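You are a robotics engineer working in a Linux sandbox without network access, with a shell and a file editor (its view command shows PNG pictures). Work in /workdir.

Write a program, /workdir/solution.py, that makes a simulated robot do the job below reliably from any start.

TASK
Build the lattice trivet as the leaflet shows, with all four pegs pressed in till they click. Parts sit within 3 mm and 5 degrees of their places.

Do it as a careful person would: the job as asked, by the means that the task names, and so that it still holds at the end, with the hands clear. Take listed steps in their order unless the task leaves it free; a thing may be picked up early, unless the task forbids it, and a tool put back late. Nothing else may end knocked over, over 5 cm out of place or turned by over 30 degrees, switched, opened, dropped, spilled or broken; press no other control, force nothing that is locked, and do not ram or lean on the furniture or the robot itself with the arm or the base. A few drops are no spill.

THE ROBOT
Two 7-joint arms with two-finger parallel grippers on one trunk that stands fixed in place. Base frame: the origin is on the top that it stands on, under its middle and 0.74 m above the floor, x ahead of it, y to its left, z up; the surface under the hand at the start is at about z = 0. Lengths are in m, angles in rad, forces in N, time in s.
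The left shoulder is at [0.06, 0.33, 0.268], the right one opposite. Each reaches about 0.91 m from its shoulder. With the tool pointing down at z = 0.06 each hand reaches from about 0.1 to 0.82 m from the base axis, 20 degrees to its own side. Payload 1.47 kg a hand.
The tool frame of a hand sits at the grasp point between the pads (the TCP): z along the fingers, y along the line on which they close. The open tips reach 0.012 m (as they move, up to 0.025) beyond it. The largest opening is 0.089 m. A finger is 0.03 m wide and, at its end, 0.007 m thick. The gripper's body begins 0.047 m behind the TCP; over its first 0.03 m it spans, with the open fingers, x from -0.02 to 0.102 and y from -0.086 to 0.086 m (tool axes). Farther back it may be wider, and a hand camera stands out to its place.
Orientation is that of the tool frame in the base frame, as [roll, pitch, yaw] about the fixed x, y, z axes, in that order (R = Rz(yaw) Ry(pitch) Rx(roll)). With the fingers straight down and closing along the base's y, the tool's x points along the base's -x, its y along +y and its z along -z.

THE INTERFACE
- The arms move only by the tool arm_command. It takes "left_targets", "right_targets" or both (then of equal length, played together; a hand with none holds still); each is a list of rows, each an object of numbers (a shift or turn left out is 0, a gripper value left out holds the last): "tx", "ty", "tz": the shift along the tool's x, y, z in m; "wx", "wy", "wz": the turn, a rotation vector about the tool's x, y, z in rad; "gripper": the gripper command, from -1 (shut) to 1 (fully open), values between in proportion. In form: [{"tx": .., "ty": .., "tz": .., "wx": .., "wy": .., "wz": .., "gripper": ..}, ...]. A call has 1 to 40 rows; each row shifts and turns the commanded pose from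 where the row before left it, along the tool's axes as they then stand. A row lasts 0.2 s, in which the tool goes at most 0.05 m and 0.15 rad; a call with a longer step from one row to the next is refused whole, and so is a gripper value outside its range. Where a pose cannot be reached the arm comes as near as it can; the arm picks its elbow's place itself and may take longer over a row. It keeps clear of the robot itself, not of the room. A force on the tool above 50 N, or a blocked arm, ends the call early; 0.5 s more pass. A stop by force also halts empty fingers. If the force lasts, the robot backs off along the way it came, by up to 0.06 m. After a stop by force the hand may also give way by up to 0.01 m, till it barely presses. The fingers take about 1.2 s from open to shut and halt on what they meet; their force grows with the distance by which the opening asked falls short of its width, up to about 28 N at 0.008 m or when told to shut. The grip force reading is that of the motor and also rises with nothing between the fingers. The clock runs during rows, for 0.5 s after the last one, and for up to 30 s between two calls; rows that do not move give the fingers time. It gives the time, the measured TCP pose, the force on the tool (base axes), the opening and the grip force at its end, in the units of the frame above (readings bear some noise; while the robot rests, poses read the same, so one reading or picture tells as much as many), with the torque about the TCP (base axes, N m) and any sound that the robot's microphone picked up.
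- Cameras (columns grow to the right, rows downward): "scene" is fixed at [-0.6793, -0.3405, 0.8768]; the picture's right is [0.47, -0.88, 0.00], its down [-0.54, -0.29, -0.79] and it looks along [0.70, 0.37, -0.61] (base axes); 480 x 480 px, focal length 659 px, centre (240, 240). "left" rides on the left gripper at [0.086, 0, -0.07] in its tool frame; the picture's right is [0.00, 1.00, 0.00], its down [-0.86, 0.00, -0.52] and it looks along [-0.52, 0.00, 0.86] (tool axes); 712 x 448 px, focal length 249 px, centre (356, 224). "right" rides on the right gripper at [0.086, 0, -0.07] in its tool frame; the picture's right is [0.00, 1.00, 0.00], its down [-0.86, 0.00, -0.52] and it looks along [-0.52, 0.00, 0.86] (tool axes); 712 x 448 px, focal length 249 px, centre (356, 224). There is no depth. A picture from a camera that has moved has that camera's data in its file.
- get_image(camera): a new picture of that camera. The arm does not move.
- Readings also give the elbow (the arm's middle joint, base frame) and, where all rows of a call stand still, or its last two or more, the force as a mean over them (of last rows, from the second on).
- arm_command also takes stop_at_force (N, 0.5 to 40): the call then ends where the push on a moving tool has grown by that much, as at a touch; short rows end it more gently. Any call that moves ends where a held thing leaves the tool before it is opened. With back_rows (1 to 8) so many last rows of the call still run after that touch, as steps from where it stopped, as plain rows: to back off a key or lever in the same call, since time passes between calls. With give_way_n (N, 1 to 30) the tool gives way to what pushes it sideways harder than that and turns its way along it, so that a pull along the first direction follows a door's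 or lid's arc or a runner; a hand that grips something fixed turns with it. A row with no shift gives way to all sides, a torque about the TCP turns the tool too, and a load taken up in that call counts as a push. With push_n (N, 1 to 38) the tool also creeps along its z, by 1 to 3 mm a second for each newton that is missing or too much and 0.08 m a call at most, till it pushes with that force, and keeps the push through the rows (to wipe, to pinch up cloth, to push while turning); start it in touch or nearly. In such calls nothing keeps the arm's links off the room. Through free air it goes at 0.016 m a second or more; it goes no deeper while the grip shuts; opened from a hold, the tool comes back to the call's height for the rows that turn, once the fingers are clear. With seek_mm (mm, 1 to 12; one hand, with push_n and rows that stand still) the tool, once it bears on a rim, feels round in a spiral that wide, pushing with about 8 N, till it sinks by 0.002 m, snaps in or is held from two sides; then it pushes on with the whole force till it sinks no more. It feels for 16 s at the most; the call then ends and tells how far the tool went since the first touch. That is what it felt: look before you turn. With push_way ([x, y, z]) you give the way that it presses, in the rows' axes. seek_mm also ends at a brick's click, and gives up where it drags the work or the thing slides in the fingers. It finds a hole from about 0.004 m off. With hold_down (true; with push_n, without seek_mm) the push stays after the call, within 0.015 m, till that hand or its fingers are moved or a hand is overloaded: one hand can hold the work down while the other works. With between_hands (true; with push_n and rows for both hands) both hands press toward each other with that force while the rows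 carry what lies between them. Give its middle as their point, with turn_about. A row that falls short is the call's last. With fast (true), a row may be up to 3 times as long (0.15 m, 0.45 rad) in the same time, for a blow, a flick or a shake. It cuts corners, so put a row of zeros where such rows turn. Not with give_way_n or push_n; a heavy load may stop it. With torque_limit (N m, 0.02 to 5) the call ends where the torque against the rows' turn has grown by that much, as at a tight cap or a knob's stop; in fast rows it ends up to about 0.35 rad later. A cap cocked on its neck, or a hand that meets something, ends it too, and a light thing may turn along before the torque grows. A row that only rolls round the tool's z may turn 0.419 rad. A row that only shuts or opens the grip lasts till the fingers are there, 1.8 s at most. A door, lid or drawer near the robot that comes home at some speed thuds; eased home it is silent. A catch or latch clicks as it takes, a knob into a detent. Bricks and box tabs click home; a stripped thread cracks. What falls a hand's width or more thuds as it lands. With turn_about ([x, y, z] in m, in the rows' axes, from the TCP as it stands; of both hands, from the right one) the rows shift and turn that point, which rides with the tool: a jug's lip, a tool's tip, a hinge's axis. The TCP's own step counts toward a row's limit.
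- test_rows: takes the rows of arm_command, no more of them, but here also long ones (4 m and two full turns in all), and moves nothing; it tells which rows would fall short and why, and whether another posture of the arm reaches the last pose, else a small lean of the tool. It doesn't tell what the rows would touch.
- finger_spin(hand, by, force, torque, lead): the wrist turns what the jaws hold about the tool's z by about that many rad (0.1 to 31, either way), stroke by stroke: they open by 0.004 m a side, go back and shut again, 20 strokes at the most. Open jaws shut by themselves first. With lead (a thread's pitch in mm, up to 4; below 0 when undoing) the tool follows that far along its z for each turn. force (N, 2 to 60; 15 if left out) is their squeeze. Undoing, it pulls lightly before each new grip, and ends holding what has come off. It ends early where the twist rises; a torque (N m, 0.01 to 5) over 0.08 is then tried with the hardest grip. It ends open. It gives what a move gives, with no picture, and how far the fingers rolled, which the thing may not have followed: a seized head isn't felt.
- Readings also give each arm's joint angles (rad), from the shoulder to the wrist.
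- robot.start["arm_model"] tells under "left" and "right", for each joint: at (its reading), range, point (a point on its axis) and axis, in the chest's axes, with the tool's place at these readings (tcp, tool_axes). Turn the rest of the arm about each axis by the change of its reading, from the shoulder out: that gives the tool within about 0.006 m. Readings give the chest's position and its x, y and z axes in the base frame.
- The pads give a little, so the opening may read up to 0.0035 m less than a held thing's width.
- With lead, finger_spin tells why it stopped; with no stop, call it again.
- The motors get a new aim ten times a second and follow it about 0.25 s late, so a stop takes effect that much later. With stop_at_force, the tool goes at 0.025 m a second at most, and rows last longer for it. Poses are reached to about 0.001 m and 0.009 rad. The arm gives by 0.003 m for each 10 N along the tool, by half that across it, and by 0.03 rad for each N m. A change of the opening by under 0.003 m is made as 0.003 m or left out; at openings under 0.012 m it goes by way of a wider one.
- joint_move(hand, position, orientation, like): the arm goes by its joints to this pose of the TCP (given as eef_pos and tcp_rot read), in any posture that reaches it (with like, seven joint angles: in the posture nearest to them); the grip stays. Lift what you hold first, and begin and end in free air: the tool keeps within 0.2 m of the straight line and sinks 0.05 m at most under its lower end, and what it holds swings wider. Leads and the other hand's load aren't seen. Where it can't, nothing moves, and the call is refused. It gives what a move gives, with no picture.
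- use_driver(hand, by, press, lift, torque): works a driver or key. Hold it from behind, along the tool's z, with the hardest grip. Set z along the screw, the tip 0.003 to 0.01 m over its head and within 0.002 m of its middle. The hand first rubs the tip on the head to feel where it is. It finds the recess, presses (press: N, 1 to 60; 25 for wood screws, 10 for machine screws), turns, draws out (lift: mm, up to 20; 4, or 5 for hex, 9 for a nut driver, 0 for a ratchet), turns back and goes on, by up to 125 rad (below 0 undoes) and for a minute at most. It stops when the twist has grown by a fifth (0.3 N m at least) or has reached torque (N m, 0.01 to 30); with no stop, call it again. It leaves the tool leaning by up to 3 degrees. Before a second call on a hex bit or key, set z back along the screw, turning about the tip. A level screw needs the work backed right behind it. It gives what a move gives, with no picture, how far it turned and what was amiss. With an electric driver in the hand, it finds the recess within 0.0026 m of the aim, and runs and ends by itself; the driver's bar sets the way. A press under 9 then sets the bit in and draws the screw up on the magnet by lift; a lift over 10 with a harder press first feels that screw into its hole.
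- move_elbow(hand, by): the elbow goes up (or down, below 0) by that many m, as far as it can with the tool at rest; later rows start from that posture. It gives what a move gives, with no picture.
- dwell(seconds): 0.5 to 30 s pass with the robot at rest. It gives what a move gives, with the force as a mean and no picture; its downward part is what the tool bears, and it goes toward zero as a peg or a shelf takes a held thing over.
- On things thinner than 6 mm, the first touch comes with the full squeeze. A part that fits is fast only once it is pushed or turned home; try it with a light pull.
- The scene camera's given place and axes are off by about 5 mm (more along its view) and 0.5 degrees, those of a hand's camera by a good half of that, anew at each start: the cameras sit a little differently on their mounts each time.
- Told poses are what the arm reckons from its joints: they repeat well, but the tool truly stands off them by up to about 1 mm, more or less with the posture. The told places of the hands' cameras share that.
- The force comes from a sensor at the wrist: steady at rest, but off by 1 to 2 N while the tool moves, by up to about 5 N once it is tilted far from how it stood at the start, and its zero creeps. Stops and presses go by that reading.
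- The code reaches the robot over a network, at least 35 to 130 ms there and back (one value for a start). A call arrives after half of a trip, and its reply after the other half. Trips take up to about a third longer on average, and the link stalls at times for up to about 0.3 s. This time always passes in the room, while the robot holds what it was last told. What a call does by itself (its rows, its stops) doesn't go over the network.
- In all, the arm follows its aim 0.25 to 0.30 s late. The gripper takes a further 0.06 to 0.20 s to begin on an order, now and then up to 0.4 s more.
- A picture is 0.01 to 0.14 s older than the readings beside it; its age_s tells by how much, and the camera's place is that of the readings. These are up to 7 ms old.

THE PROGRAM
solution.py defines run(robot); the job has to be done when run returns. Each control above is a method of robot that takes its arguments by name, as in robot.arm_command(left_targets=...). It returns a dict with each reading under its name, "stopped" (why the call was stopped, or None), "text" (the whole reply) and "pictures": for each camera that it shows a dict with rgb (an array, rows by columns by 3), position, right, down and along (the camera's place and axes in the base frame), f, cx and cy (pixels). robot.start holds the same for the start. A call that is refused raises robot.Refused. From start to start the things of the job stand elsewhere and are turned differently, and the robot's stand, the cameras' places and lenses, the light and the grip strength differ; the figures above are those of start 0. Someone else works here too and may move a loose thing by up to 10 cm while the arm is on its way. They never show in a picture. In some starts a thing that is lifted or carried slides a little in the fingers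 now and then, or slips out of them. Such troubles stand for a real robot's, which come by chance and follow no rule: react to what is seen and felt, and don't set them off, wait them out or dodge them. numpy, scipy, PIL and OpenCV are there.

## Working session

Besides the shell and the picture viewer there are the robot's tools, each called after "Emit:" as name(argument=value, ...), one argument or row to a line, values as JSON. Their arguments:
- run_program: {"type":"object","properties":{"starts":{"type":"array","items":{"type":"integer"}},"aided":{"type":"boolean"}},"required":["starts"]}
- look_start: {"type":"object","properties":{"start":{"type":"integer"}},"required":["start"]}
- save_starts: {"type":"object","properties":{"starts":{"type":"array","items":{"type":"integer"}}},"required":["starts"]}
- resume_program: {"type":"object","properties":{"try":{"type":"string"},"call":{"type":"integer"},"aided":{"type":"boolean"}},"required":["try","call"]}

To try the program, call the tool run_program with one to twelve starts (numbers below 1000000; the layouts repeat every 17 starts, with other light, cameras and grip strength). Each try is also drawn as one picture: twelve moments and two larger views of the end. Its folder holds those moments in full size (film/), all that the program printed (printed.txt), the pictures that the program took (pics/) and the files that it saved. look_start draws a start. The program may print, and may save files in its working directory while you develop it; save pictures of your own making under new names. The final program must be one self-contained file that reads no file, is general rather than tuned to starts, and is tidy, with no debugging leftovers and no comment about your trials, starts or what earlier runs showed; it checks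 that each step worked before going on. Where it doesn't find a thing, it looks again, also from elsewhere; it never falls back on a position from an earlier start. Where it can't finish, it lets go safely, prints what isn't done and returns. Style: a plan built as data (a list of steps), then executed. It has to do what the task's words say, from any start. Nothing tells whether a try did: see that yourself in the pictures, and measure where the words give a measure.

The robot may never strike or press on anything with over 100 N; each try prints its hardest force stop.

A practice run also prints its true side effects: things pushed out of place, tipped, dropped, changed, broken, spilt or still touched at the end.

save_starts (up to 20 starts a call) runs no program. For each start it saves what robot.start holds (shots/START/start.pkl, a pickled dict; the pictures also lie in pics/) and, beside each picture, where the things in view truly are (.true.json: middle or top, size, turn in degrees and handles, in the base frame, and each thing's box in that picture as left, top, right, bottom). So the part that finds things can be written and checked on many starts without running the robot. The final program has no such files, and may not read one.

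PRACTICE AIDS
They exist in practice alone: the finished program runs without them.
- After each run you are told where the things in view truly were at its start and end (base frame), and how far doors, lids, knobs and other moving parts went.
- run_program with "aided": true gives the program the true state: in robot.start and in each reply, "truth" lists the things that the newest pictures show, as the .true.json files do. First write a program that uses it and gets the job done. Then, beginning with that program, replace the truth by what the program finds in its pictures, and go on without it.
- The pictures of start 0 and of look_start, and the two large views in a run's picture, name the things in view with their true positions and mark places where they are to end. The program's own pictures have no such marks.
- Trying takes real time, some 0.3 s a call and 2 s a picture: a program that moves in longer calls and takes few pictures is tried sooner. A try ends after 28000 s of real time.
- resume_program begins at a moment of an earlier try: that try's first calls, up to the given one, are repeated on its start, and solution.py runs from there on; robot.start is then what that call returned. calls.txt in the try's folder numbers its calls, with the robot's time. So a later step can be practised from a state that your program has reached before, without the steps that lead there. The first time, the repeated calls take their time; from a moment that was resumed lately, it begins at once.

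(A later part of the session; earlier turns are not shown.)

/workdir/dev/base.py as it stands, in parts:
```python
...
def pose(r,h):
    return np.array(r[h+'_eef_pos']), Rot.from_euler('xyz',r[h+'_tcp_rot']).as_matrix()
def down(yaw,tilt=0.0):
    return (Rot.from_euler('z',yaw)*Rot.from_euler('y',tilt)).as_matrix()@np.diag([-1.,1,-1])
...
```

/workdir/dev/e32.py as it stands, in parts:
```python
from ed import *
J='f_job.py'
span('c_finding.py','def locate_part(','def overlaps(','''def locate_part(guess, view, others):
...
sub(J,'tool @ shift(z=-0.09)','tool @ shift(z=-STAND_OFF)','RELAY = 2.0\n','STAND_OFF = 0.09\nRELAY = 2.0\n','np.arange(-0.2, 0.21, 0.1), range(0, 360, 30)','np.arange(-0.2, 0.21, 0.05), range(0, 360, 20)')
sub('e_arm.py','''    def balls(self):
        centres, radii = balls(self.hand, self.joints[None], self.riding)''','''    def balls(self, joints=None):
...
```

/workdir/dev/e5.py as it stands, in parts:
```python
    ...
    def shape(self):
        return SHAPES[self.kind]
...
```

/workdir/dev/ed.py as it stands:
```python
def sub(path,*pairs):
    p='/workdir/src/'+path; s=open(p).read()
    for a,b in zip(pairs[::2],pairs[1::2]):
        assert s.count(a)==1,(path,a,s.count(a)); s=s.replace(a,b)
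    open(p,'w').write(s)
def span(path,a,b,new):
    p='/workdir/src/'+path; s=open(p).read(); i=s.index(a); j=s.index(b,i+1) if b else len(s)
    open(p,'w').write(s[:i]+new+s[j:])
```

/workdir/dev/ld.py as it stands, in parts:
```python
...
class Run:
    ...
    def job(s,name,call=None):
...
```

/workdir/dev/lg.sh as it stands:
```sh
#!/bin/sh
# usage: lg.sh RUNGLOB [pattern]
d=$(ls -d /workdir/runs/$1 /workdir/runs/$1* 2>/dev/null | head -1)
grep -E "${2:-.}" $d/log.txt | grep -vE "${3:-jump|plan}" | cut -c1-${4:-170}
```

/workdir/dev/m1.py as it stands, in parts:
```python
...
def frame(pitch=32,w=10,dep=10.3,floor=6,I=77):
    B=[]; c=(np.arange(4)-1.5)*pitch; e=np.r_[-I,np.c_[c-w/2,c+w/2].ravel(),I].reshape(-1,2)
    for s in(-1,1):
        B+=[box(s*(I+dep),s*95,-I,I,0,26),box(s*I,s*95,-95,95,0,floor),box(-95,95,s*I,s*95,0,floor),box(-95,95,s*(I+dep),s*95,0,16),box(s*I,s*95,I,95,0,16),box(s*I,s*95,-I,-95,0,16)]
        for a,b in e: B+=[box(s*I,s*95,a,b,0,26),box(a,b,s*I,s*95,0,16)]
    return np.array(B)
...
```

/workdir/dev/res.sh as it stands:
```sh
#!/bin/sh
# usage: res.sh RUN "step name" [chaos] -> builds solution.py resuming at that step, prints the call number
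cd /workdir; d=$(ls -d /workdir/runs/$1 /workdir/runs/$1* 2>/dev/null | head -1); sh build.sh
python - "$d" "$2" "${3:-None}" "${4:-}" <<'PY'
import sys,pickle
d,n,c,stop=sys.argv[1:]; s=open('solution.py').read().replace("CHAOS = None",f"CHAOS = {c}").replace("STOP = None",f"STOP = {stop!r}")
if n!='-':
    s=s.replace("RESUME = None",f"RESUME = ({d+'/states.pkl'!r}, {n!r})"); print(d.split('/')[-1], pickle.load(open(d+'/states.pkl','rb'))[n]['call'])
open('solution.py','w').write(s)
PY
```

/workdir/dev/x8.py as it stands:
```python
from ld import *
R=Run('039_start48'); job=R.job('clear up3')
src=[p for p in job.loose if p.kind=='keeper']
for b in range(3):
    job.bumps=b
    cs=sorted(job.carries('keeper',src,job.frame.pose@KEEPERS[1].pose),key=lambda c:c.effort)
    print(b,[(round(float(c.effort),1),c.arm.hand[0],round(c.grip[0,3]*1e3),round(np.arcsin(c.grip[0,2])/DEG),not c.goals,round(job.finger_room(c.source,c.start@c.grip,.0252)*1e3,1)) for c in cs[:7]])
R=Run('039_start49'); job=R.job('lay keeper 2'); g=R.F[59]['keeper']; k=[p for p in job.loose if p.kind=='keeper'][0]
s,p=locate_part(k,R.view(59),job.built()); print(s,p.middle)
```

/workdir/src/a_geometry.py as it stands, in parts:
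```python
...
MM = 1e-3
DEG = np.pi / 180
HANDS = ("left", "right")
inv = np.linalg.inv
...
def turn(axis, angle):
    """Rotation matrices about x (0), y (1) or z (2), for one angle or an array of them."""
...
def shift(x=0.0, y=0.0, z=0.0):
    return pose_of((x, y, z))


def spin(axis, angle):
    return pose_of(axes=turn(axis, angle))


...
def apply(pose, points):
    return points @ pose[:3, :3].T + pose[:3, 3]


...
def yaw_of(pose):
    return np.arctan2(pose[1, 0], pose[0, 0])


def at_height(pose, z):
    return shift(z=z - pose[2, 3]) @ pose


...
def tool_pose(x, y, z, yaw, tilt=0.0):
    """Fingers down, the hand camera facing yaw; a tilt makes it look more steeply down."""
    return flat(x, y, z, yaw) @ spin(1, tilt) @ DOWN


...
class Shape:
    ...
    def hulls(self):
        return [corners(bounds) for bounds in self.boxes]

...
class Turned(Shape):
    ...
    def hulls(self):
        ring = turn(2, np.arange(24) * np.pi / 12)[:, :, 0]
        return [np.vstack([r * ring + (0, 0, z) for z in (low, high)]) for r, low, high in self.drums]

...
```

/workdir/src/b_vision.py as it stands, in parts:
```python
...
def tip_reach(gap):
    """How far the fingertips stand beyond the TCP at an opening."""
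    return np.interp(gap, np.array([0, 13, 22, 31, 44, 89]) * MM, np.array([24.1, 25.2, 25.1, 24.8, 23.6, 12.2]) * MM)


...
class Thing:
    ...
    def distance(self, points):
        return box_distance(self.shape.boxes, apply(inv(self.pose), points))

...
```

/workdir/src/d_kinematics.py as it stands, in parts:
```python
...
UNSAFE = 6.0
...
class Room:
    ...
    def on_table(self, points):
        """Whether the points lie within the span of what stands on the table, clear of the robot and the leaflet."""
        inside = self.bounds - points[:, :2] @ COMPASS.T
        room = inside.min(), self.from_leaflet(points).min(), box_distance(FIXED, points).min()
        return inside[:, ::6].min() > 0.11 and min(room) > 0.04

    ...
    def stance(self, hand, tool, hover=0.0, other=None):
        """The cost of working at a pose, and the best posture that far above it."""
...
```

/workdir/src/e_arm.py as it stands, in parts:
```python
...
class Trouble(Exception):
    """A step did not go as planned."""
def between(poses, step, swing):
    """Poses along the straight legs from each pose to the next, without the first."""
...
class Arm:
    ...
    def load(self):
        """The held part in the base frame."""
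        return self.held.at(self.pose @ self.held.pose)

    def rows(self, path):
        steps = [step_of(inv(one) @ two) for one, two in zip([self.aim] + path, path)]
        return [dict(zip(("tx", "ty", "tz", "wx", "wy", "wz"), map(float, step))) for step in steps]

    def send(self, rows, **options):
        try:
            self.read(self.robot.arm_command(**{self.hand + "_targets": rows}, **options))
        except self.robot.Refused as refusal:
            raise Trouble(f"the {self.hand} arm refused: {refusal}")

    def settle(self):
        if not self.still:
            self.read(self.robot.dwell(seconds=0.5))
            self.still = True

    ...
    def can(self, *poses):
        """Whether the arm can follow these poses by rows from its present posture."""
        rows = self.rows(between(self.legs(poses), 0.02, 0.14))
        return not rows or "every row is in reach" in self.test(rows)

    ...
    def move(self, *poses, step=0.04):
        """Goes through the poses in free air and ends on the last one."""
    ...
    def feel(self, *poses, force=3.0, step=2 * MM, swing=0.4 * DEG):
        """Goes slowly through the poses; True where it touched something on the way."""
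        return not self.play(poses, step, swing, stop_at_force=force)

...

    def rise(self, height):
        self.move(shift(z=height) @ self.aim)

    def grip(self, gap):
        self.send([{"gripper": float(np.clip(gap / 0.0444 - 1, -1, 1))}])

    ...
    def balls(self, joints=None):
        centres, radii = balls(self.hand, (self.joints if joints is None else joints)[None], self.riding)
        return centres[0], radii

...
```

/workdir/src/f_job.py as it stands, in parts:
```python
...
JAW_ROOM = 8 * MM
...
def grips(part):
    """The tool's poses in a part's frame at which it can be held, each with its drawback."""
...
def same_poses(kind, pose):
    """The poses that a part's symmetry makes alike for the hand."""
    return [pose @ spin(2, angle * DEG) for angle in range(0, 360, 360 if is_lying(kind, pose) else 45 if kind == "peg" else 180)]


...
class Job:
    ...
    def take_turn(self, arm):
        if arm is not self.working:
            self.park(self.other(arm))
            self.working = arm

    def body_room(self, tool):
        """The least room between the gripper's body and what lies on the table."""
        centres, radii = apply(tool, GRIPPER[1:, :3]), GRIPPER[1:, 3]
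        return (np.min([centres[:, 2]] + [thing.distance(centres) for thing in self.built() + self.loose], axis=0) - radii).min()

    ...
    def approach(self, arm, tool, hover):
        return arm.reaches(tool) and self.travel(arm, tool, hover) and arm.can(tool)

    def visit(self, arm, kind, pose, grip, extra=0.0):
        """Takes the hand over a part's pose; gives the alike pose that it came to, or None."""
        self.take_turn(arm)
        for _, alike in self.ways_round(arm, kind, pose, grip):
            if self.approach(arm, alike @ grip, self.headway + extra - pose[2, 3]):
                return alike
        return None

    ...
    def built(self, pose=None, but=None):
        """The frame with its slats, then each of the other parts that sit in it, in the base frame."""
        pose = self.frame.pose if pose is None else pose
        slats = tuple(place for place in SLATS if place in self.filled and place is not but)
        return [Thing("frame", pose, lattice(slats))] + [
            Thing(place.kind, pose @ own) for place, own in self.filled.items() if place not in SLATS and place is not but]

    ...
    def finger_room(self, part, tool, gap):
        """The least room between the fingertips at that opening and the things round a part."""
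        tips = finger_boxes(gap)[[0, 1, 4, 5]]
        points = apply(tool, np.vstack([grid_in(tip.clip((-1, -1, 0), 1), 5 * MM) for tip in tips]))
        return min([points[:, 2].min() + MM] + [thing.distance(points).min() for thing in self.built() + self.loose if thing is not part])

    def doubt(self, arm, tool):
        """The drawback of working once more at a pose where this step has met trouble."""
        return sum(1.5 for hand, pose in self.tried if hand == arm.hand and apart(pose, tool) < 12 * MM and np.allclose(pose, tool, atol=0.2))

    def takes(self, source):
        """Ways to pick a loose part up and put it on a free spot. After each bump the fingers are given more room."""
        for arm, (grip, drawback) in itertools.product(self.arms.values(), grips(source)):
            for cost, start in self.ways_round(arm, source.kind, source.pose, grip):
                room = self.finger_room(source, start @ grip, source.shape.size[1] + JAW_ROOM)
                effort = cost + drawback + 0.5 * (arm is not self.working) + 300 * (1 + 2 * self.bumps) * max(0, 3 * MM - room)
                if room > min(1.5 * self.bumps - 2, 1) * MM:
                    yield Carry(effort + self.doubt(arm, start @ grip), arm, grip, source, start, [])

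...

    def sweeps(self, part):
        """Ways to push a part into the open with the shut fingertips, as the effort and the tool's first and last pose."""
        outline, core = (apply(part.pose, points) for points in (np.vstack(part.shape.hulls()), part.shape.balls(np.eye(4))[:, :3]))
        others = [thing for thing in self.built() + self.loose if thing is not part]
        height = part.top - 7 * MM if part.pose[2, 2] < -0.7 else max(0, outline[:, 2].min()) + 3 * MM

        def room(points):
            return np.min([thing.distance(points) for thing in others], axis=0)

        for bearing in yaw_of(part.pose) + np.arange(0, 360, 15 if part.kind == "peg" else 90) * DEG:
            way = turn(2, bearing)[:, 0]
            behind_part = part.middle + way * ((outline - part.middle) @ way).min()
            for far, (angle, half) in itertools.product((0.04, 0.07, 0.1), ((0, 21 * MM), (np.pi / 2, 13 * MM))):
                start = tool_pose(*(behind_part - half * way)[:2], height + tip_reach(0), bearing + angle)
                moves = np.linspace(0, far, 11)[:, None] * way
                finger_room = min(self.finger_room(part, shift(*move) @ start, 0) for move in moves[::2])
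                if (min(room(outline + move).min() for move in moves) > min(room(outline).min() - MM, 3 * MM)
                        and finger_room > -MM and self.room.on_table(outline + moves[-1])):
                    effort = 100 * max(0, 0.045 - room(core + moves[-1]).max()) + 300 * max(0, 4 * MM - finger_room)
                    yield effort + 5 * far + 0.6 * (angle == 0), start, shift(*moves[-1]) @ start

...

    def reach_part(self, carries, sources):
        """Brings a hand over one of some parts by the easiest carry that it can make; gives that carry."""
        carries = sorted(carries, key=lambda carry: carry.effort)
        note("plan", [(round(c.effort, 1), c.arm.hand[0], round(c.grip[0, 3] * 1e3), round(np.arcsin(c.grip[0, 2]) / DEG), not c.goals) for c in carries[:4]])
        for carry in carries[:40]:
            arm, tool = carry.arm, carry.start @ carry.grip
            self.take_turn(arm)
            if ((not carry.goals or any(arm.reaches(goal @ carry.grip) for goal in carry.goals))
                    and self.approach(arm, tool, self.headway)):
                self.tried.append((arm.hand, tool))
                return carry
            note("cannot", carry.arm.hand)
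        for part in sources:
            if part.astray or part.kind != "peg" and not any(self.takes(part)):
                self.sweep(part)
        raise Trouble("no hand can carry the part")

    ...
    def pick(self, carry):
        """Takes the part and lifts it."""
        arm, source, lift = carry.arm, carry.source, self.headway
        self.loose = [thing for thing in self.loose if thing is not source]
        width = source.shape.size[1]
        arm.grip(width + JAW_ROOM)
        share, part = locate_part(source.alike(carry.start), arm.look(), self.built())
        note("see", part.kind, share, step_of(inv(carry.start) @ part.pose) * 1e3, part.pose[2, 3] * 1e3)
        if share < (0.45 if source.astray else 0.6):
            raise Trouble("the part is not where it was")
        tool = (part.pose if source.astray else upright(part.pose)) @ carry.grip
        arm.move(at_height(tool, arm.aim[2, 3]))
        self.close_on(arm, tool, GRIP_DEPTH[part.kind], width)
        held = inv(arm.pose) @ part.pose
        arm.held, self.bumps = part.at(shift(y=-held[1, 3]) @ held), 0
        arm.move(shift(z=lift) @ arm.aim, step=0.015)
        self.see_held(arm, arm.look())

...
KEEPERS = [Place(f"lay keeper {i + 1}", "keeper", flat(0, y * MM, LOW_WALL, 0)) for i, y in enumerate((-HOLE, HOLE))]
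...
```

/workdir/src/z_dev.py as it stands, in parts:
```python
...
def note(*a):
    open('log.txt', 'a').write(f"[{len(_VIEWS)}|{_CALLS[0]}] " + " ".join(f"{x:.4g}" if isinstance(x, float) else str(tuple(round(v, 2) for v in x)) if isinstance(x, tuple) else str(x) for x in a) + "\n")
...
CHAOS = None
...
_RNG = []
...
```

```bash
cd /workdir/dev && python - <<'E'
from ed import *
sub('f_job.py','''source.shape.size[1] + JAW_ROOM)
                effort''','''source.shape.size[1] + JAW_ROOM / 2)
                effort''',
'''        arm.grip(width + JAW_ROOM)
        share, part''','''        roomy = self.finger_room(source, carry.start @ carry.grip, width + JAW_ROOM) > 2 * MM
        arm.grip(width + (JAW_ROOM if roomy else JAW_ROOM / 2))
        share, part''')
E
cat >> x8.py <<'E'
R=Run('039_start48'); job=R.job('clear up3'); k=[p for p in job.loose if p.kind=='keeper'][0]
print([(round(float(e),1),(a[:3,3]*1e3).round(),(b[:3,3]*1e3).round()) for e,a,b in sorted(job.sweeps(k),key=first)[:3]])
E
python x8.py | cut -c1-300 | sed 's/np.float64//g'; cd ..; sh dev/res.sh 039_start48 "clear up3"
```

```text
0 [(2.7, 'r', 0, 0, False, (-2.1)), (3.0, 'r', 0, 0, False, (-2.1)), (3.4, 'l', 0, 0, False, (-2.1)), (3.4, 'l', 0, 0, False, (-2.1)), (3.5, 'r', -32, 0, False, (-1.4)), (4.2, 'l', -32, 0, False, (-1.4)), (4.2, 'r', -32, 0, False, np.float6
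1 [(4.6, 'r', 0, 0, False, (-2.1)), (4.9, 'r', 0, 0, False, (-2.1)), (5.0, 'r', -32, 0, False, (-1.4)), (5.2, 'l', 0, 0, False, (-2.1)), (5.2, 'l', 0, 0, False, (-2.1)), (5.6, 'l', -32, 0, False, (-1.4)), (5.8, 'r', 32, 0, False, 
2 []
0.8778135048231511 [ 0.05 -0.16  0.  ]
[(0.7, array([479., 136.,  27.]), array([451., 108.,  27.])), (0.7, array([479., 136.,  27.]), array([430.,  87.,  27.])), (0.9, array([479., 136.,  27.]), array([408.,  66.,  27.]))]
039_start48 826
```

Emit:
resume_program(
  try="039_start48",
  call=826,
  aided=true,
)

```text
start 48: the program ran to its end; ended at 1473 s after 321 calls; force stops 0; side effects: none; picture: runs/041_start48/film.png
truly, at the start (base frame, m): trivet frame middle [0.305, 0.154, 0.013], turned -150.0 degrees; dark slat middle [0.412, 0.25, 0.01], turned -41.0 degrees; pale slat middle [0.236, 0.02, 0.01], turned -45.0 degrees; dark slat middle [0.422, 0.305, 0.01], turned -52.0 degrees; pale slat middle [0.183, -0.005, 0.01], turned -47.0 degrees; dark slat middle [0.523, 0.284, 0.01], turned -51.0 degrees; pale slat middle [0.087, 0.029, 0.01], turned -47.0 degrees; dark slat middle [0.611, 0.283, 0.01], turned -34.0 degrees; pale slat middle [0.192, -0.145, 0.01], turned -39.0 degrees; keeper bar middle [0.592, 0.404, 0.005], turned -29.0 degrees; keeper bar middle [0.089, -0.179, 0.005], turned -78.0 degrees; black peg middle [0.535, 0.146, 0.019], turned -131.0 degrees; black peg middle [0.503, 0.108, 0.019], turned -131.0 degrees; black peg middle [0.47, 0.07, 0.019], turned -131.0 degrees; black peg middle [0.438, 0.032, 0.019], turned -131.0 degrees; lattice trivet leaflet middle [0.496, -0.151, 0.133], turned -139.0 degrees
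truly, at the end (base frame, m): trivet frame middle [0.318, 0.14, 0.013], turned -134.0 degrees; dark slat middle [0.283, 0.173, 0.016], turned -134.0 degrees; pale slat middle [0.351, 0.175, 0.016], turned -44.0 degrees; dark slat middle [0.306, 0.151, 0.016], turned 46.0 degrees; pale slat middle [0.329, 0.152, 0.016], turned -44.0 degrees; dark slat middle [0.329, 0.129, 0.016], turned 46.0 degrees; pale slat middle [0.284, 0.106, 0.016], turned -44.0 degrees; dark slat middle [0.352, 0.107, 0.016], turned 46.0 degrees; pale slat middle [0.307, 0.129, 0.016], turned -44.0 degrees; keeper bar middle [0.256, 0.2, 0.021], turned -134.0 degrees; keeper bar middle [0.38, 0.08, 0.021], turned -134.0 degrees; black peg middle [0.196, 0.137, 0.021], turned -88.0 degrees; black peg middle [0.315, 0.261, 0.021], turned -134.0 degrees; black peg middle [0.439, 0.142, 0.021], turned -136.0 degrees; black peg middle [0.32, 0.018, 0.021], turned -116.0 degrees; lattice trivet leaflet middle [0.496, -0.151, 0.133], turned -139.0 degrees
lay keeper 2: the part is not where it was
real 624 views 56 MB 475 cpu 117
```

```bash
cd /workdir && sh dev/lg.sh 041 'STEP|entered|pushed|press|hole|TROUBLE|met|grip|plan|sweep' 'in place|xxx' 150 | head -70
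```

```text
[0|828] STEP clear up0
[0|828] STEP lay keeper 2
[0|828] plan [(2.7, 'r', 0, 0, False), (3.0, 'r', 0, 0, False), (3.4, 'l', 0, 0, False), (3.4, 'l', 0, 0, False)]
[1|835] TROUBLE the part is not where it was
[1|835] STEP recover0
[37|954] STEP clear up1
[37|954] plan [(0.0, 'r', 0, 0, True), (0.0, 'r', 0, 0, True), (0.1, 'r', 0, 0, True), (0.5, 'l', 0, 0, True)]
[38|965] grip 14.7 [ 0.18  0.32 -0.36 -0.23 -1.6  -1.37]
[40|978] STEP lay keeper 2
[40|985] press 6 0.04542 [-0.2 -0.4  0.4]
[41|989] STEP start peg 3
[41|989] plan [(0.0, 'r', 0, 0, False), (0.0, 'r', 0, 0, False), (0.0, 'r', 0, 0, False), (0.0, 'r', 0, 0, False)]
[42|1001] grip 14.7 [ 0.12 -0.13  0.28 -3.59 -2.    2.03]
[45|1013] hole 1.829 [ 0.62  1.3  26.    0.   -0.   -0.  ] (1.0, 64) 0.7018
[45|1016] entered [-0.5 -0.1  1.9] [-0.05  1.12 15.04 -3.16 -0.75 -2.84]
[45|1018] pushed 8 False [-0.9 -1.8  6.5] [-0.04  0.98 13.44 -3.14 -0.74 -4.84] 
[45|1019] pushed 11 False [ 0.  -0.8  8. ] [ 0.04  1.16  7.54 -0.94  3.25 -4.82] 
[45|1023] STEP start peg 4
[45|1023] plan [(0.0, 'r', 0, 0, False), (0.0, 'r', 0, 0, False), (0.1, 'r', 0, 0, False), (0.5, 'l', 0, 0, False)]
[46|1035] grip 14.7 [-0.49  0.06  0.14 -1.59  0.   -0.96]
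[49|1047] hole 1.85 [ 0.5   1.09 26.   -0.   -0.    0.  ] (1.0, 64) 0.9544
[49|1050] entered [-0.4 -0.8  2.3] [ 0.65  0.97 14.62  0.6  -3.04 -3.66]
[49|1052] pushed 8 False [ 0.4 -0.9  3.7] [ 0.61  1.05 10.22  0.77 -0.04 -1.66] 
[49|1053] pushed 11 False [-1.4 -1.4  9.4] [ 0.72  0.74  5.72 -1.42 -0.04 -1.65] 
[49|1057] STEP press in peg 1
[50|1071] press 8 7.031 [-0.9 -3.5  7.7]
[50|1072] press 13 6.731 [-1.  -3.1 13.1]
[50|1073] press 17 5.931 [ 0.5  0.  15.5]
[50|1074] press 21 5.232 [ 0.1 -0.9 19.8]
[50|1075] press 25 4.732 [-0.1 -1.5 24.7]
[50|1076] press 29 0.1333 [-0.7 -0.7 27.3]
[50|1081] STEP press in peg 2
[51|1093] press 8 7.089 [-1.  -2.   6.9]
[51|1094] press 13 5.789 [-0.2 -2.1 11. ]
[51|1095] press 17 5.289 [-0.2 -0.9 15.4]
[51|1096] press 21 4.589 [ 0.1  0.5 17.7]
[51|1097] press 25 -0.1109 [-0.7 -1.9 24.1]
[51|1101] STEP press in peg 3
[52|1113] press 8 6.834 [-1.4 -1.9  7.5]
[52|1114] press 13 6.234 [-1.8 -2.  12.2]
[52|1115] press 17 5.134 [-1.4 -0.9 16.5]
[52|1116] press 21 4.634 [-0.6 -0.3 19.9]
[52|1117] press 25 -0.1649 [-0.6 -1.4 23.9]
[52|1120] STEP press in peg 4
[53|1132] press 8 5.231 [-1.7 -2.6  9. ]
[53|1133] press 13 4.23 [-1.4 -1.8 12.3]
[53|1134] press 17 -0.1696 [-1.1 -1.7 14.9]
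[53|1137] STEP check the trivet
[56|1146] STEP stand back
```

```bash
cd /workdir && ls runs | tail -3 && sed -n 68,110p src/z_dev.py | cut -c1-220; grep -n "bumps" src/f_job.py | cut -c1-170
```

```text
039_start50
040_start42
041_start48
    if name == STOP: raise SystemError('stop')
    if CHAOS == 'swing' and name == 'lay keeper 1' and name not in _STATES:
        for k, a in zip(KEEPERS, (-4.5, 6)):
            p = Place('x', 'keeper', k.pose @ shift(-.086) @ spin(2, a * DEG) @ shift(.086)); job.put_in(p); del job.filled[p]
            job.filled[k] = k.pose; job.done.add(k.name)
        _STATES[name] = _dump(job); job.lay_off = True
    name += str(sum(k.startswith('clear up') for k in _STATES)) * (name == 'clear up')
    note("STEP", name); _STATES.setdefault(name, _dump(job)); _save()
_recover = Job.recover
def _rec(job):
    name = f"recover{sum(k.startswith('recover') for k in _STATES)}"; note("STEP", name); _STATES[name] = _dump(job); _save(); _recover(job)
Job.recover = _rec
CHAOS = None
_pick = Job.pick
_RNG = []
def _chaos_pick(job, carry):
    _pick(job, carry)
    if not CHAOS or CHAOS == 'swing' or carry.source.astray: return
    if not _RNG: _RNG.append(np.random.default_rng(int(abs(job.frame.pose[0, 3]) * 1e7)))
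    rng, arm = _RNG[0], carry.arm
    if isinstance(CHAOS, list):
        if CHAOS[0] is None or CHAOS[0][0] != carry.source.kind: return
        _, u, roll, side = CHAOS.pop(0); CHAOS.append(None)
    else:
        if rng.random() > CHAOS.get(carry.source.kind, 0) or not carry.goals: return
        u, roll, side = rng.uniform(0, 1.1), rng.uniform(-30, 30), rng.normal() * 0.01
    goal = carry.goals[0] if carry.goals else job.frame.pose
    way = [carry.start @ twist(step_of(inv(carry.start) @ goal) * min(u, 1))][0] @ shift(0, side)
    way = upright(at_height(way, 0))
    if job.travel(arm, way @ inv(arm.held.pose), job.headway + 0.004):
        arm.move(arm.aim @ shift(z=0.025) @ spin(0, roll * DEG) @ shift(z=-0.025))
    note("CHAOS", carry.source.kind, u, roll, arm.load().middle * 1e3)
    arm.grip(arm.gap + 0.012); arm.grip(0)
    raise Trouble("chaos")
Job.pick = _chaos_pick
def run(robot):
    t0 = time.time()
    try: _run(_Spy(robot))
    except Exception: note(traceback.format_exc()); print(traceback.format_exc()[-300:])
    _save()
    print('real', round(time.time() - t0), 'views', len(_VIEWS), 'MB', resource.getrusage(0).ru_maxrss // 1024, 'cpu', round(time.process_time()))
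77:        self.frame, self.working, self.bumps = None, self.arms["right"], 0
455:                effort = cost + drawback + 0.5 * (arm is not self.working) + 300 * (1 + 2 * self.bumps) * max(0, 3 * MM - room)
456:                if room > min(1.5 * self.bumps - 2, 1) * MM:
506:                self.bumps = 0
537:            self.bumps += 1
559:        arm.held, self.bumps = part.at(shift(y=-held[1, 3]) @ held), 0
```

```bash
cd /workdir/dev && python - <<'E'
from ed import *
sub('z_dev.py','''    if not _RNG: _RNG''','''    if isinstance(CHAOS, tuple):
        arm, n = carry.arm, sum(k in job.filled for k in KEEPERS)
        if carry.source.kind != 'keeper' or n in _RNG or not carry.goals: return
        _RNG.append(n); angle, gap = CHAOS[n]
        spot = job.frame.pose @ spin(2, angle * DEG) @ shift(0.005, (95 + 8.6 + gap) * MM, (23 if angle % 180 else 13) * MM)
        spot = job.visit(arm, 'keeper', spot, inv(arm.held.pose)); arm.move(spot @ inv(arm.held.pose))
        note("CHAOS", arm.load().middle * 1e3); arm.grip(arm.gap + 0.006); arm.rise(0.05); arm.grip(0)
        raise Trouble("chaos")
    if not _RNG: _RNG''')
E
cd ..; sh dev/res.sh 039_start42 "lay keeper 1" "((0, 13), (180, 7))"
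```

```text
039_start42 419
```

Emit:
resume_program(
  try="039_start42",
  call=419,
  aided=true,
)

```text
start 42: the program ran to its end; ended at 521 s after 19 calls; force stops 0; side effects: lt keeper0 is still touched; picture: runs/042_start42/film.png
truly, at the start (base frame, m): trivet frame middle [0.27, 0.091, 0.013], turned -122.0 degrees; dark slat middle [0.331, 0.252, 0.01], turned -32.0 degrees; pale slat middle [0.175, -0.018, 0.01], turned -46.0 degrees; dark slat middle [0.405, 0.274, 0.01], turned -48.0 degrees; pale slat middle [0.148, -0.049, 0.01], turned -45.0 degrees; dark slat middle [0.495, 0.253, 0.01], turned -44.0 degrees; pale slat middle [0.115, -0.09, 0.01], turned -44.0 degrees; dark slat middle [0.537, 0.261, 0.01], turned -42.0 degrees; pale slat middle [0.101, -0.161, 0.01], turned -39.0 degrees; keeper bar middle [0.636, 0.249, 0.005], turned -32.0 degrees; keeper bar middle [0.064, -0.218, 0.005], turned -47.0 degrees; black peg middle [0.406, -0.021, 0.019], turned -132.0 degrees; black peg middle [0.372, -0.058, 0.019], turned -132.0 degrees; black peg middle [0.339, -0.095, 0.019], turned -132.0 degrees; black peg middle [0.305, -0.132, 0.019], turned -132.0 degrees; lattice trivet leaflet middle [0.521, -0.15, 0.133], turned -135.0 degrees
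truly, at the end (base frame, m): trivet frame middle [0.272, 0.089, 0.013], turned -122.0 degrees; dark slat middle [0.313, 0.064, 0.016], turned -122.0 degrees; pale slat middle [0.247, 0.048, 0.016], turned -32.0 degrees; dark slat middle [0.286, 0.081, 0.016], turned -122.0 degrees; pale slat middle [0.264, 0.076, 0.016], turned -32.0 degrees; dark slat middle [0.259, 0.098, 0.016], turned -122.0 degrees; pale slat middle [0.281, 0.103, 0.016], turned -32.0 degrees; dark slat middle [0.232, 0.114, 0.016], turned -122.0 degrees; pale slat middle [0.298, 0.13, 0.016], turned 148.0 degrees; keeper bar middle [0.636, 0.248, 0.05], turned -32.0 degrees; keeper bar middle [0.064, -0.218, 0.005], turned -47.0 degrees; black peg middle [0.406, -0.021, 0.019], turned -132.0 degrees; black peg middle [0.372, -0.058, 0.019], turned -132.0 degrees; black peg middle [0.339, -0.095, 0.019], turned -132.0 degrees; black peg middle [0.305, -0.132, 0.019], turned -132.0 degrees; lattice trivet leaflet middle [0.521, -0.15, 0.133], turned -135.0 degrees
 spot, inv(arm.held.pose)); arm.move(spot @ inv(arm.held.pose))
                                                                        ~~~~~^~~~~~~~~~~~~~~~~~~~
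ValueError: matmul: Input operand 0 does not have enough dimensions (has 0, gufunc core with signature (n?,k),(k,m?)->(n?,m?) requires 1)

real 16 views 2 MB 152 cpu 3
```

```bash
cd /workdir && sh dev/lg.sh 042 'STEP|CHAOS|hole|TROUBLE|met|grip|plan|sweep|hunt|Error' 'in place|STEP press' 150 | head -70
```

```text
[0|421] STEP lay keeper 1
[0|421] plan [(6.0, 'l', 0, 0, False), (6.1, 'l', 0, 0, False), (7.0, 'l', -32, 0, False), (7.1, 'l', -32, 0, False)]
[1|435] grip 17.2 [-0.03  0.1   0.16  3.59  0.    0.51]
ValueError: matmul: Input operand 0 does not have enough dimensions (has 0, gufunc core with signature (n?,k),(k,m?)->(n?,m?) requires 1)
```

```bash
cd /workdir/dev && python - <<'E'
from ed import *
sub('z_dev.py','''        spot = job.frame.pose @ spin(2, angle * DEG) @ shift(0.005, (95 + 8.6 + gap) * MM, (23 if angle % 180 else 13) * MM)
        spot = job.visit(arm, 'keeper', spot, inv(arm.held.pose)); arm.move(spot @ inv(arm.held.pose))
''','''        for angle in (angle, angle + 180, angle + 90, angle + 270):
            spot = job.frame.pose @ spin(2, angle * DEG) @ shift(0.005, (95 + 8.6 + gap) * MM, (23 if angle % 180 else 13) * MM)
            spot = job.visit(arm, 'keeper', spot, inv(arm.held.pose))
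            if spot is not None: break
        arm.move(spot @ inv(arm.held.pose))
''')
E
cd ..; sh dev/res.sh 039_start42 "lay keeper 1" "((180, 13), (0, 7))"
```

```text
039_start42 419
```

Emit:
resume_program(
  try="039_start42",
  call=419,
  aided=true,
)

```text
start 42: the program ran to its end; ended at 1483 s after 542 calls; force stops 0; side effects: none; picture: runs/043_start42/film.png
truly, at the start (base frame, m): trivet frame middle [0.27, 0.091, 0.013], turned -122.0 degrees; dark slat middle [0.331, 0.252, 0.01], turned -32.0 degrees; pale slat middle [0.175, -0.018, 0.01], turned -46.0 degrees; dark slat middle [0.405, 0.274, 0.01], turned -48.0 degrees; pale slat middle [0.148, -0.049, 0.01], turned -45.0 degrees; dark slat middle [0.495, 0.253, 0.01], turned -44.0 degrees; pale slat middle [0.115, -0.09, 0.01], turned -44.0 degrees; dark slat middle [0.537, 0.261, 0.01], turned -42.0 degrees; pale slat middle [0.101, -0.161, 0.01], turned -39.0 degrees; keeper bar middle [0.636, 0.249, 0.005], turned -32.0 degrees; keeper bar middle [0.064, -0.218, 0.005], turned -47.0 degrees; black peg middle [0.406, -0.021, 0.019], turned -132.0 degrees; black peg middle [0.372, -0.058, 0.019], turned -132.0 degrees; black peg middle [0.339, -0.095, 0.019], turned -132.0 degrees; black peg middle [0.305, -0.132, 0.019], turned -132.0 degrees; lattice trivet leaflet middle [0.521, -0.15, 0.133], turned -135.0 degrees
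truly, at the end (base frame, m): trivet frame middle [0.272, 0.089, 0.013], turned -122.0 degrees; dark slat middle [0.313, 0.064, 0.016], turned -122.0 degrees; pale slat middle [0.247, 0.049, 0.016], turned -32.0 degrees; dark slat middle [0.286, 0.081, 0.016], turned -122.0 degrees; pale slat middle [0.264, 0.076, 0.016], turned -32.0 degrees; dark slat middle [0.259, 0.098, 0.016], turned -122.0 degrees; pale slat middle [0.281, 0.103, 0.016], turned -32.0 degrees; dark slat middle [0.232, 0.114, 0.016], turned -122.0 degrees; pale slat middle [0.298, 0.13, 0.016], turned 148.0 degrees; keeper bar middle [0.164, 0.123, 0.005], turned -122.0 degrees; keeper bar middle [0.345, 0.043, 0.021], turned -122.0 degrees; black peg middle [0.406, -0.021, 0.019], turned -132.0 degrees; black peg middle [0.372, -0.058, 0.019], turned -132.0 degrees; black peg middle [0.339, -0.095, 0.019], turned -132.0 degrees; black peg middle [0.305, -0.132, 0.019], turned -132.0 degrees; lattice trivet leaflet middle [0.521, -0.15, 0.133], turned -135.0 degrees
lay keeper 1: chaos
lay keeper 2: the part had to be pushed free
lay keeper 2: the part had to be pushed free
lay keeper 2: chaos
clear up: the part had to be pushed free
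lay keeper 2: no hand can carry the part
lay keeper 2: no hand can carry the part
lay keeper 2: no hand can carry the part
lay keeper 2: no hand can carry the part
Not done: lay keeper 2, start peg 1, start peg 2, start peg 3, start peg 4, press in peg 1, press in peg 2, press in peg 3, press in peg 4, check the trivet, stand back
real 1126 views 117 MB 386 cpu 338
```

```bash
cd /workdir && sh dev/lg.sh 043 'STEP|CHAOS|hole|TROUBLE|met|grip|plan|sweep|hunt|Error' 'in place|STEP press' 150 | head -70
```

```text
[0|421] STEP lay keeper 1
[0|421] plan [(6.0, 'l', 0, 0, False), (6.1, 'l', 0, 0, False), (7.0, 'l', -32, 0, False), (7.1, 'l', -32, 0, False)]
[1|435] grip 17.2 [ 0.27  0.08 -0.1   0.41 -2.    0.1 ]
[2|444] CHAOS [368.19  24.26  18.9 ]
[2|447] TROUBLE chaos
[2|447] STEP recover0
[14|487] hunt keeper 0.9846 0 [368.04  24.05   4.81] 0.4291 T[ 0. -0.  0.] tilt 0
[17|496] hunt keeper 0.9746 0 [368.    24.15   4.77] 0.06966 T[0. 0. 0.] tilt 0
[17|496] STEP clear up0
[17|496] STEP lay keeper 1
[17|496] plan [(10.1, 'l', -32, 0, False), (10.2, 'l', -62, 0, True), (10.6, 'l', 32, 0, False), (10.6, 'l', 62, 0, True)]
[18|527] grip 17.2 [0.23 0.23 0.04 1.71 2.07 3.08]
[20|542] plan [(3.5, 'r', 0, 0, False), (3.6, 'r', 0, 0, False), (3.8, 'l', 0, 0, False), (3.9, 'l', 0, 0, False)]
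[21|555] grip 17.2 [-0.03  0.23 -0.09 -3.59 -0.    2.33]
[25|580] STEP lay keeper 2
[25|580] plan []
[25|592] sweep 0.8007 True [309.35 -66.87  27.1 ] [347.28  -8.03  27.1 ] [320.3 -51.6  27.2] [-0.5  0.1  0.6]
[25|592] TROUBLE the part had to be pushed free
[25|592] STEP recover1
[37|632] hunt keeper 0.9793 0 [377.31  36.87   4.9 ] 0.3733 T[ 0. -0.  0.] tilt 0
[40|641] hunt keeper 0.9755 0 [376.71  37.27   5.06] 0.2136 T[-0. -0. -0.] tilt 0
[40|641] STEP clear up1
[40|641] STEP lay keeper 2
[40|641] plan []
[40|653] sweep 0.6506 True [318.65 -53.7   27.1 ] [340.23 -20.02  27.1 ] [338.9 -22.   27.4] [-0.8 -0.3  0.4]
[40|653] TROUBLE the part had to be pushed free
[40|653] STEP recover2
[52|693] hunt keeper 0.9783 0 [393.89  64.91   5.01] 0.1088 T[-0.  0. -0.] tilt 0
[55|702] hunt keeper 0.9556 0 [393.39  65.2    5.06] 0.5179 T[-0.  1. -0.] tilt 0
[55|702] STEP clear up2
[55|702] STEP lay keeper 2
[55|702] plan [(6.1, 'r', -62, 0, True), (6.7, 'l', -62, 0, True), (6.7, 'r', 62, 0, True), (7.1, 'l', 62, 0, True)]
[56|720] grip 17.2 [-0.29 -0.02  0.08 -1.59 -4.    1.96]
[58|735] plan [(3.5, 'r', 0, 0, False), (3.6, 'r', 0, 0, False), (4.2, 'r', -32, 0, False), (4.8, 'l', 0, 0, False)]
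[59|747] grip 17.2 [-0.08  0.24  0.31 -0.41  0.   -3.36]
[60|756] CHAOS [181.21 152.52  17.71]
[60|759] TROUBLE chaos
[60|759] STEP recover3
[72|799] hunt keeper 0.9754 0 [180.98 152.51   5.05] 1.328 T[-0. -0. -0.] tilt 0
[75|808] hunt keeper 0.9805 0 [181.   152.61   6.61] 4.855 T[-1. -0. -2.] tilt 0
[75|808] STEP clear up3
[75|808] plan []
[75|820] sweep 2.625 False [242.23 251.18  27.24] [221.13 217.2   27.24] [221.4 217.1  27.2] [ 0.4 -0.2 -0.3]
[75|820] TROUBLE the part had to be pushed free
[75|820] STEP recover4
[87|860] hunt keeper 0.8057 0 [161.28 123.79   6.05] 18.34 T[-1.  3. -0.] tilt 0
[90|870] hunt keeper 0.9781 0 [163.36 123.41   5.94] 2.589 T[ 0.  1. -1.] tilt 0
[90|870] STEP clear up4
[90|870] STEP lay keeper 2
[90|870] plan []
[90|870] TROUBLE no hand can carry the part
[90|870] STEP recover5
[99|902] STEP clear up5
[99|902] STEP lay keeper 2
[99|902] plan []
[99|902] TROUBLE no hand can carry the part
[99|902] STEP recover6
[108|931] STEP clear up6
[108|931] STEP lay keeper 2
[108|931] plan []
[108|931] TROUBLE no hand can carry the part
[108|931] STEP recover7
[117|960] STEP clear up7
[117|960] STEP lay keeper 2
[117|960] plan []
[117|960] TROUBLE no hand can carry the part
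```

```bash
cd /workdir/dev && cat > x10.py <<'E'
from ld import *
R=Run('043'); job=R.job('clear up4'); k=[p for p in job.loose if p.kind=='keeper'][0]
print((inv(job.frame.pose)@k.pose)[:3,3]*1e3, k.astray, k.pose[2,2], [(t.kind,(t.middle*1e3).round()) for t in job.loose])
for g,_ in grips(k)[:5]:
    print(round(g[0,3]*1e3), round(job.finger_room(k,k.pose@g,.0212)*1e3,1), [[round(float(job.room.stance(h,a@g,job.headway)[0]),1) for a in same_poses('keeper',k.pose)] for h in HANDS], round(job.body_room(k.pose@g)*1e3))
for e,a,b in sorted(job.sweeps(k),key=first)[:12]:
    print(round(float(e),1),(a[:3,3]*1e3).round(),(b[:3,3]*1e3).round(),[[round(float(max(job.room.stance(h,x@spin(2,an),job.headway)[0] for x in (a,b))),1) for an in (0,np.pi)] for h in HANDS])
print(UNSAFE)
E
python x10.py | cut -c1-200; sed -n 84,103p ../src/d_kinematics.py; grep -E "^\[90\|" ../runs/043*/log.txt | tail -8 | cut -c1-160
```

```text
[-29.1  110.29  -0.32] False 0.9999997971524581 [('keeper', array([163., 123.,   6.])), ('block', array([356., -76.,  10.])), ('peg', array([ 306., -132.,   20.])), ('peg', array([338., -95.,  20.])),
0 -5.3 [[2.1, 1.6], [0.6, 0.0]] 25
-32 -5.4 [[5.8, 4.6], [5.1, 0.0]] 25
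32 -5.3 [[3.3, 0.7], [0.0, 0.0]] 25
-62 -5.4 [[10.7, 10.5], [10.5, 0.0]] 25
62 -5.2 [[9.0, 0.9], [0.0, 0.7]] 26
1.9 [106.  31.  28.] [159. 117.  28.] [[11.1, 11.1], [11.1, 11.1]]
1.9 [102.  25.  28.] [155. 110.  28.] [[13.3, 9.8], [13.3, 9.8]]
2.4 [106.  31.  28.] [143.  91.  28.] [[11.1, 11.1], [11.1, 11.1]]
2.4 [102.  25.  28.] [139.  84.  28.] [[13.3, 9.8], [13.3, 9.8]]
4.5 [106.  31.  28.] [127.  65.  28.] [[11.1, 11.1], [11.1, 11.1]]
4.5 [102.  25.  28.] [123.  59.  28.] [[13.3, 9.8], [13.3, 9.8]]
6.0
    """What an arm has to keep clear of. Walls may stand anywhere outside the spots known to be free."""

    def __init__(self):
        self.leaflet = None
        self.bounds = np.max([COMPASS @ base + 0.22 for base in BASES.values()], axis=0)

    def open_up(self, pose, radius=0.15):
        self.bounds = np.maximum(self.bounds, COMPASS @ pose[:2, 3] + radius)

    def from_leaflet(self, points):
        if self.leaflet is None:
            return np.ones(len(points))
        return self.leaflet.distance(points)

    def on_table(self, points):
        """Whether the points lie within the span of what stands on the table, clear of the robot and the leaflet."""
        inside = self.bounds - points[:, :2] @ COMPASS.T
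        room = inside.min(), self.from_leaflet(points).min(), box_distance(FIXED, points).min()
        return inside[:, ::6].min() > 0.11 and min(room) > 0.04

[90|870] found True {} []
[90|870] STEP clear up4
[90|870] STEP lay keeper 2
[90|870] plan []
[90|870] TROUBLE no hand can carry the part
[90|870] STEP recover5
[90|874] jump left [0.35 0.19 0.23] [ 0.41 -0.64 -0.    2.63  0.05  1.    0.53] 0.008883
[90|875] jump left [0.4  0.42 0.36] [-0.24 -0.68 -0.06  2.35  0.06  1.17 -0.3 ] 0.0131
```

```bash
cd /workdir/dev && python - <<'E'
from ed import *
span('f_job.py','    def sweeps(self','    def reach_part','''    def sweep_starts(self, part, outline, bearing):
        """Where the shut fingertips can begin to move a part that way: behind it, or on top of a level bar."""
        way = turn(2, bearing)[:, 0]
        rear = part.middle + way * ((outline - part.middle) @ way).min()
        height = part.top - 7 * MM if part.pose[2, 2] < -0.7 else max(0, outline[:, 2].min()) + 3 * MM
        yield tool_pose(*(rear - 21 * MM * way)[:2], height + tip_reach(0), bearing), 0.9, False
        yield tool_pose(*(rear - 13 * MM * way)[:2], height + tip_reach(0), bearing + np.pi / 2), 0.3, False
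        if part.kind != "peg" and part.pose[2, 2] > 0.99:
            yield tool_pose(*(part.middle + 4 * MM * way)[:2], part.top + tip_reach(0), yaw_of(part.pose)), 0.0, True

    def sweeps(self, part):
        """Ways to bring a part into the open: the effort, whether it is dragged by its top, and the tool's two ends."""
        outline, core = (apply(part.pose, points) for points in (np.vstack(part.shape.hulls()), part.shape.balls(np.eye(4))[:, :3]))
        others = [thing for thing in self.built() + self.loose if thing is not part]

        def room(points):
            return np.min([thing.distance(points) for thing in others], axis=0)

        bearings = yaw_of(part.pose) + np.arange(0, 360, 15 if part.kind == "peg" else 90) * DEG
        for bearing, far in itertools.product(bearings, (0.02, 0.04, 0.07, 0.1)):
            moves = np.linspace(0, far, 11)[:, None] * turn(2, bearing)[:, 0]
            free = min(room(outline + move).min() for move in moves) > min(room(outline).min() - MM, 3 * MM)
            for start, drawback, on_top in self.sweep_starts(part, outline, bearing) if free else ():
                finger_room = min(self.finger_room(part, shift(*move) @ start, 0) for move in moves[::2])
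                if finger_room > -MM and self.room.on_table(outline + moves[-1]):
                    effort = 100 * max(0, 0.045 - room(core + moves[-1])[1:-1].max()) + 300 * max(0, 4 * MM - finger_room)
                    yield effort + 5 * far + drawback, on_top, start, shift(*moves[-1]) @ start

    def sweep(self, part):
        """Moves a part out of a place where the fingers cannot take it. It then has to be looked for."""
        options = []
        for effort, on_top, *ends in sorted(self.sweeps(part), key=first)[:20]:
            for arm, angle in itertools.product(self.arms.values(), (0, np.pi)):
                path = [end @ spin(2, angle) for end in ends]
                cost = max(self.room.stance(arm.hand, end, self.headway)[0] for end in path) + self.doubt(arm, path[0])
                options += [(effort + cost, arm, on_top, path)] * int(cost < UNSAFE)
        for effort, arm, on_top, (start, end) in sorted(options, key=first)[:12]:
            self.take_turn(arm)
            if self.approach(arm, start, self.headway) and arm.can(start, end):
                self.tried.append((arm.hand, start))
                self.loose.remove(part)
                self.bumps = 0
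                arm.grip(0)
                arm.move(at_height(start, self.headway - 8 * MM + tip_reach(0)))
                arm.settle()
                if not on_top:
                    arm.feel(start, end, force=5, step=4 * MM)
                elif arm.feel(shift(z=-5 * MM) @ start, step=4 * MM):
                    arm.drag(end, 5)
                note("sweep", effort, on_top, start[:3, 3] * 1e3, end[:3, 3] * 1e3, arm.pose[:3, 3] * 1e3, arm.force)
                raise Trouble("the part had to be pushed free")

''')
sub('e_arm.py','''    def rise(self''','''    def drag(self, goal, force):
        """Goes level to above a pose while pressing down."""
        path = between([self.aim, at_height(goal, self.aim[2, 3])], 4 * MM, DEG)
        self.send([{"tz": 0.0}] * 4 + self.rows(path), push_n=force, push_way=(-self.pose[2, :3]).tolist())
        self.aim = self.pose

    def rise(self''')
E
sed -i 's/for e,a,b in sorted/for e,t,a,b in sorted/; s/print(round(float(e),1),/print(t,round(float(e),1),/' x10.py; python x10.py | tail -13 | head -6 | cut -c1-200; cd ..; sh dev/res.sh 039_start42 "lay keeper 1" "((90, 5), (0, 7))"
```

```text
True 0.2 [160. 125.  35.] [126. 146.  35.] [[9.3, 9.0], [0.6, 0.0]]
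True 0.4 [160. 125.  35.] [100. 162.  35.] [[6.4, 6.3], [0.6, 0.0]]
True 1.1 [160. 125.  35.] [143. 136.  35.] [[3.9, 3.3], [0.7, 0.0]]
True 2.2 [165. 127.  35.] [218. 212.  35.] [[13.2, 14.2], [0.4, 0.0]]
False 3.4 [106.  31.  28.] [159. 117.  28.] [[11.1, 11.1], [11.1, 11.1]]
False 3.4 [102.  25.  28.] [155. 110.  28.] [[13.3, 9.8], [13.3, 9.8]]
039_start42 419
```

Emit:
resume_program(
  try="039_start42",
  call=419,
  aided=true,
)

```text
start 42: the program ran to its end; ended at 1930 s after 919 calls; force stops 1, the hardest at 50 N; side effects: none; picture: runs/044_start42/film.png
truly, at the start (base frame, m): trivet frame middle [0.27, 0.091, 0.013], turned -122.0 degrees; dark slat middle [0.331, 0.252, 0.01], turned -32.0 degrees; pale slat middle [0.175, -0.018, 0.01], turned -46.0 degrees; dark slat middle [0.405, 0.274, 0.01], turned -48.0 degrees; pale slat middle [0.148, -0.049, 0.01], turned -45.0 degrees; dark slat middle [0.495, 0.253, 0.01], turned -44.0 degrees; pale slat middle [0.115, -0.09, 0.01], turned -44.0 degrees; dark slat middle [0.537, 0.261, 0.01], turned -42.0 degrees; pale slat middle [0.101, -0.161, 0.01], turned -39.0 degrees; keeper bar middle [0.636, 0.249, 0.005], turned -32.0 degrees; keeper bar middle [0.064, -0.218, 0.005], turned -47.0 degrees; black peg middle [0.406, -0.021, 0.019], turned -132.0 degrees; black peg middle [0.372, -0.058, 0.019], turned -132.0 degrees; black peg middle [0.339, -0.095, 0.019], turned -132.0 degrees; black peg middle [0.305, -0.132, 0.019], turned -132.0 degrees; lattice trivet leaflet middle [0.521, -0.15, 0.133], turned -135.0 degrees
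truly, at the end (base frame, m): trivet frame middle [0.272, 0.089, 0.013], turned -122.0 degrees; dark slat middle [0.313, 0.063, 0.016], turned -122.0 degrees; pale slat middle [0.247, 0.048, 0.016], turned -32.0 degrees; dark slat middle [0.285, 0.08, 0.016], turned -122.0 degrees; pale slat middle [0.263, 0.075, 0.016], turned -32.0 degrees; dark slat middle [0.258, 0.097, 0.016], turned -122.0 degrees; pale slat middle [0.28, 0.102, 0.016], turned -32.0 degrees; dark slat middle [0.231, 0.114, 0.016], turned -122.0 degrees; pale slat middle [0.297, 0.13, 0.016], turned 148.0 degrees; keeper bar middle [0.199, 0.135, 0.021], turned 58.0 degrees; keeper bar middle [0.345, 0.044, 0.021], turned -122.0 degrees; black peg middle [0.39, 0.116, 0.022], turned -122.0 degrees; black peg middle [0.299, -0.03, 0.021], turned -122.0 degrees; black peg middle [0.244, 0.207, 0.021], turned 149.0 degrees; black peg middle [0.153, 0.061, 0.021], turned -122.0 degrees; lattice trivet leaflet middle [0.521, -0.15, 0.133], turned -135.0 degrees
lay keeper 1: chaos
lay keeper 2: the part had to be pushed free
lay keeper 2: chaos
lay keeper 2: the part had to be pushed free
start peg 4: the right arm stopped (right hand): the held thing left the tool; the commanded pose is now the measured one
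clear up: the part is not where it was
start peg 4: the right arm stopped in row 4 (right hand): the held thing left the tool; the commanded pose is now the measured one
real 1813 views 158 MB 408 cpu 370
```

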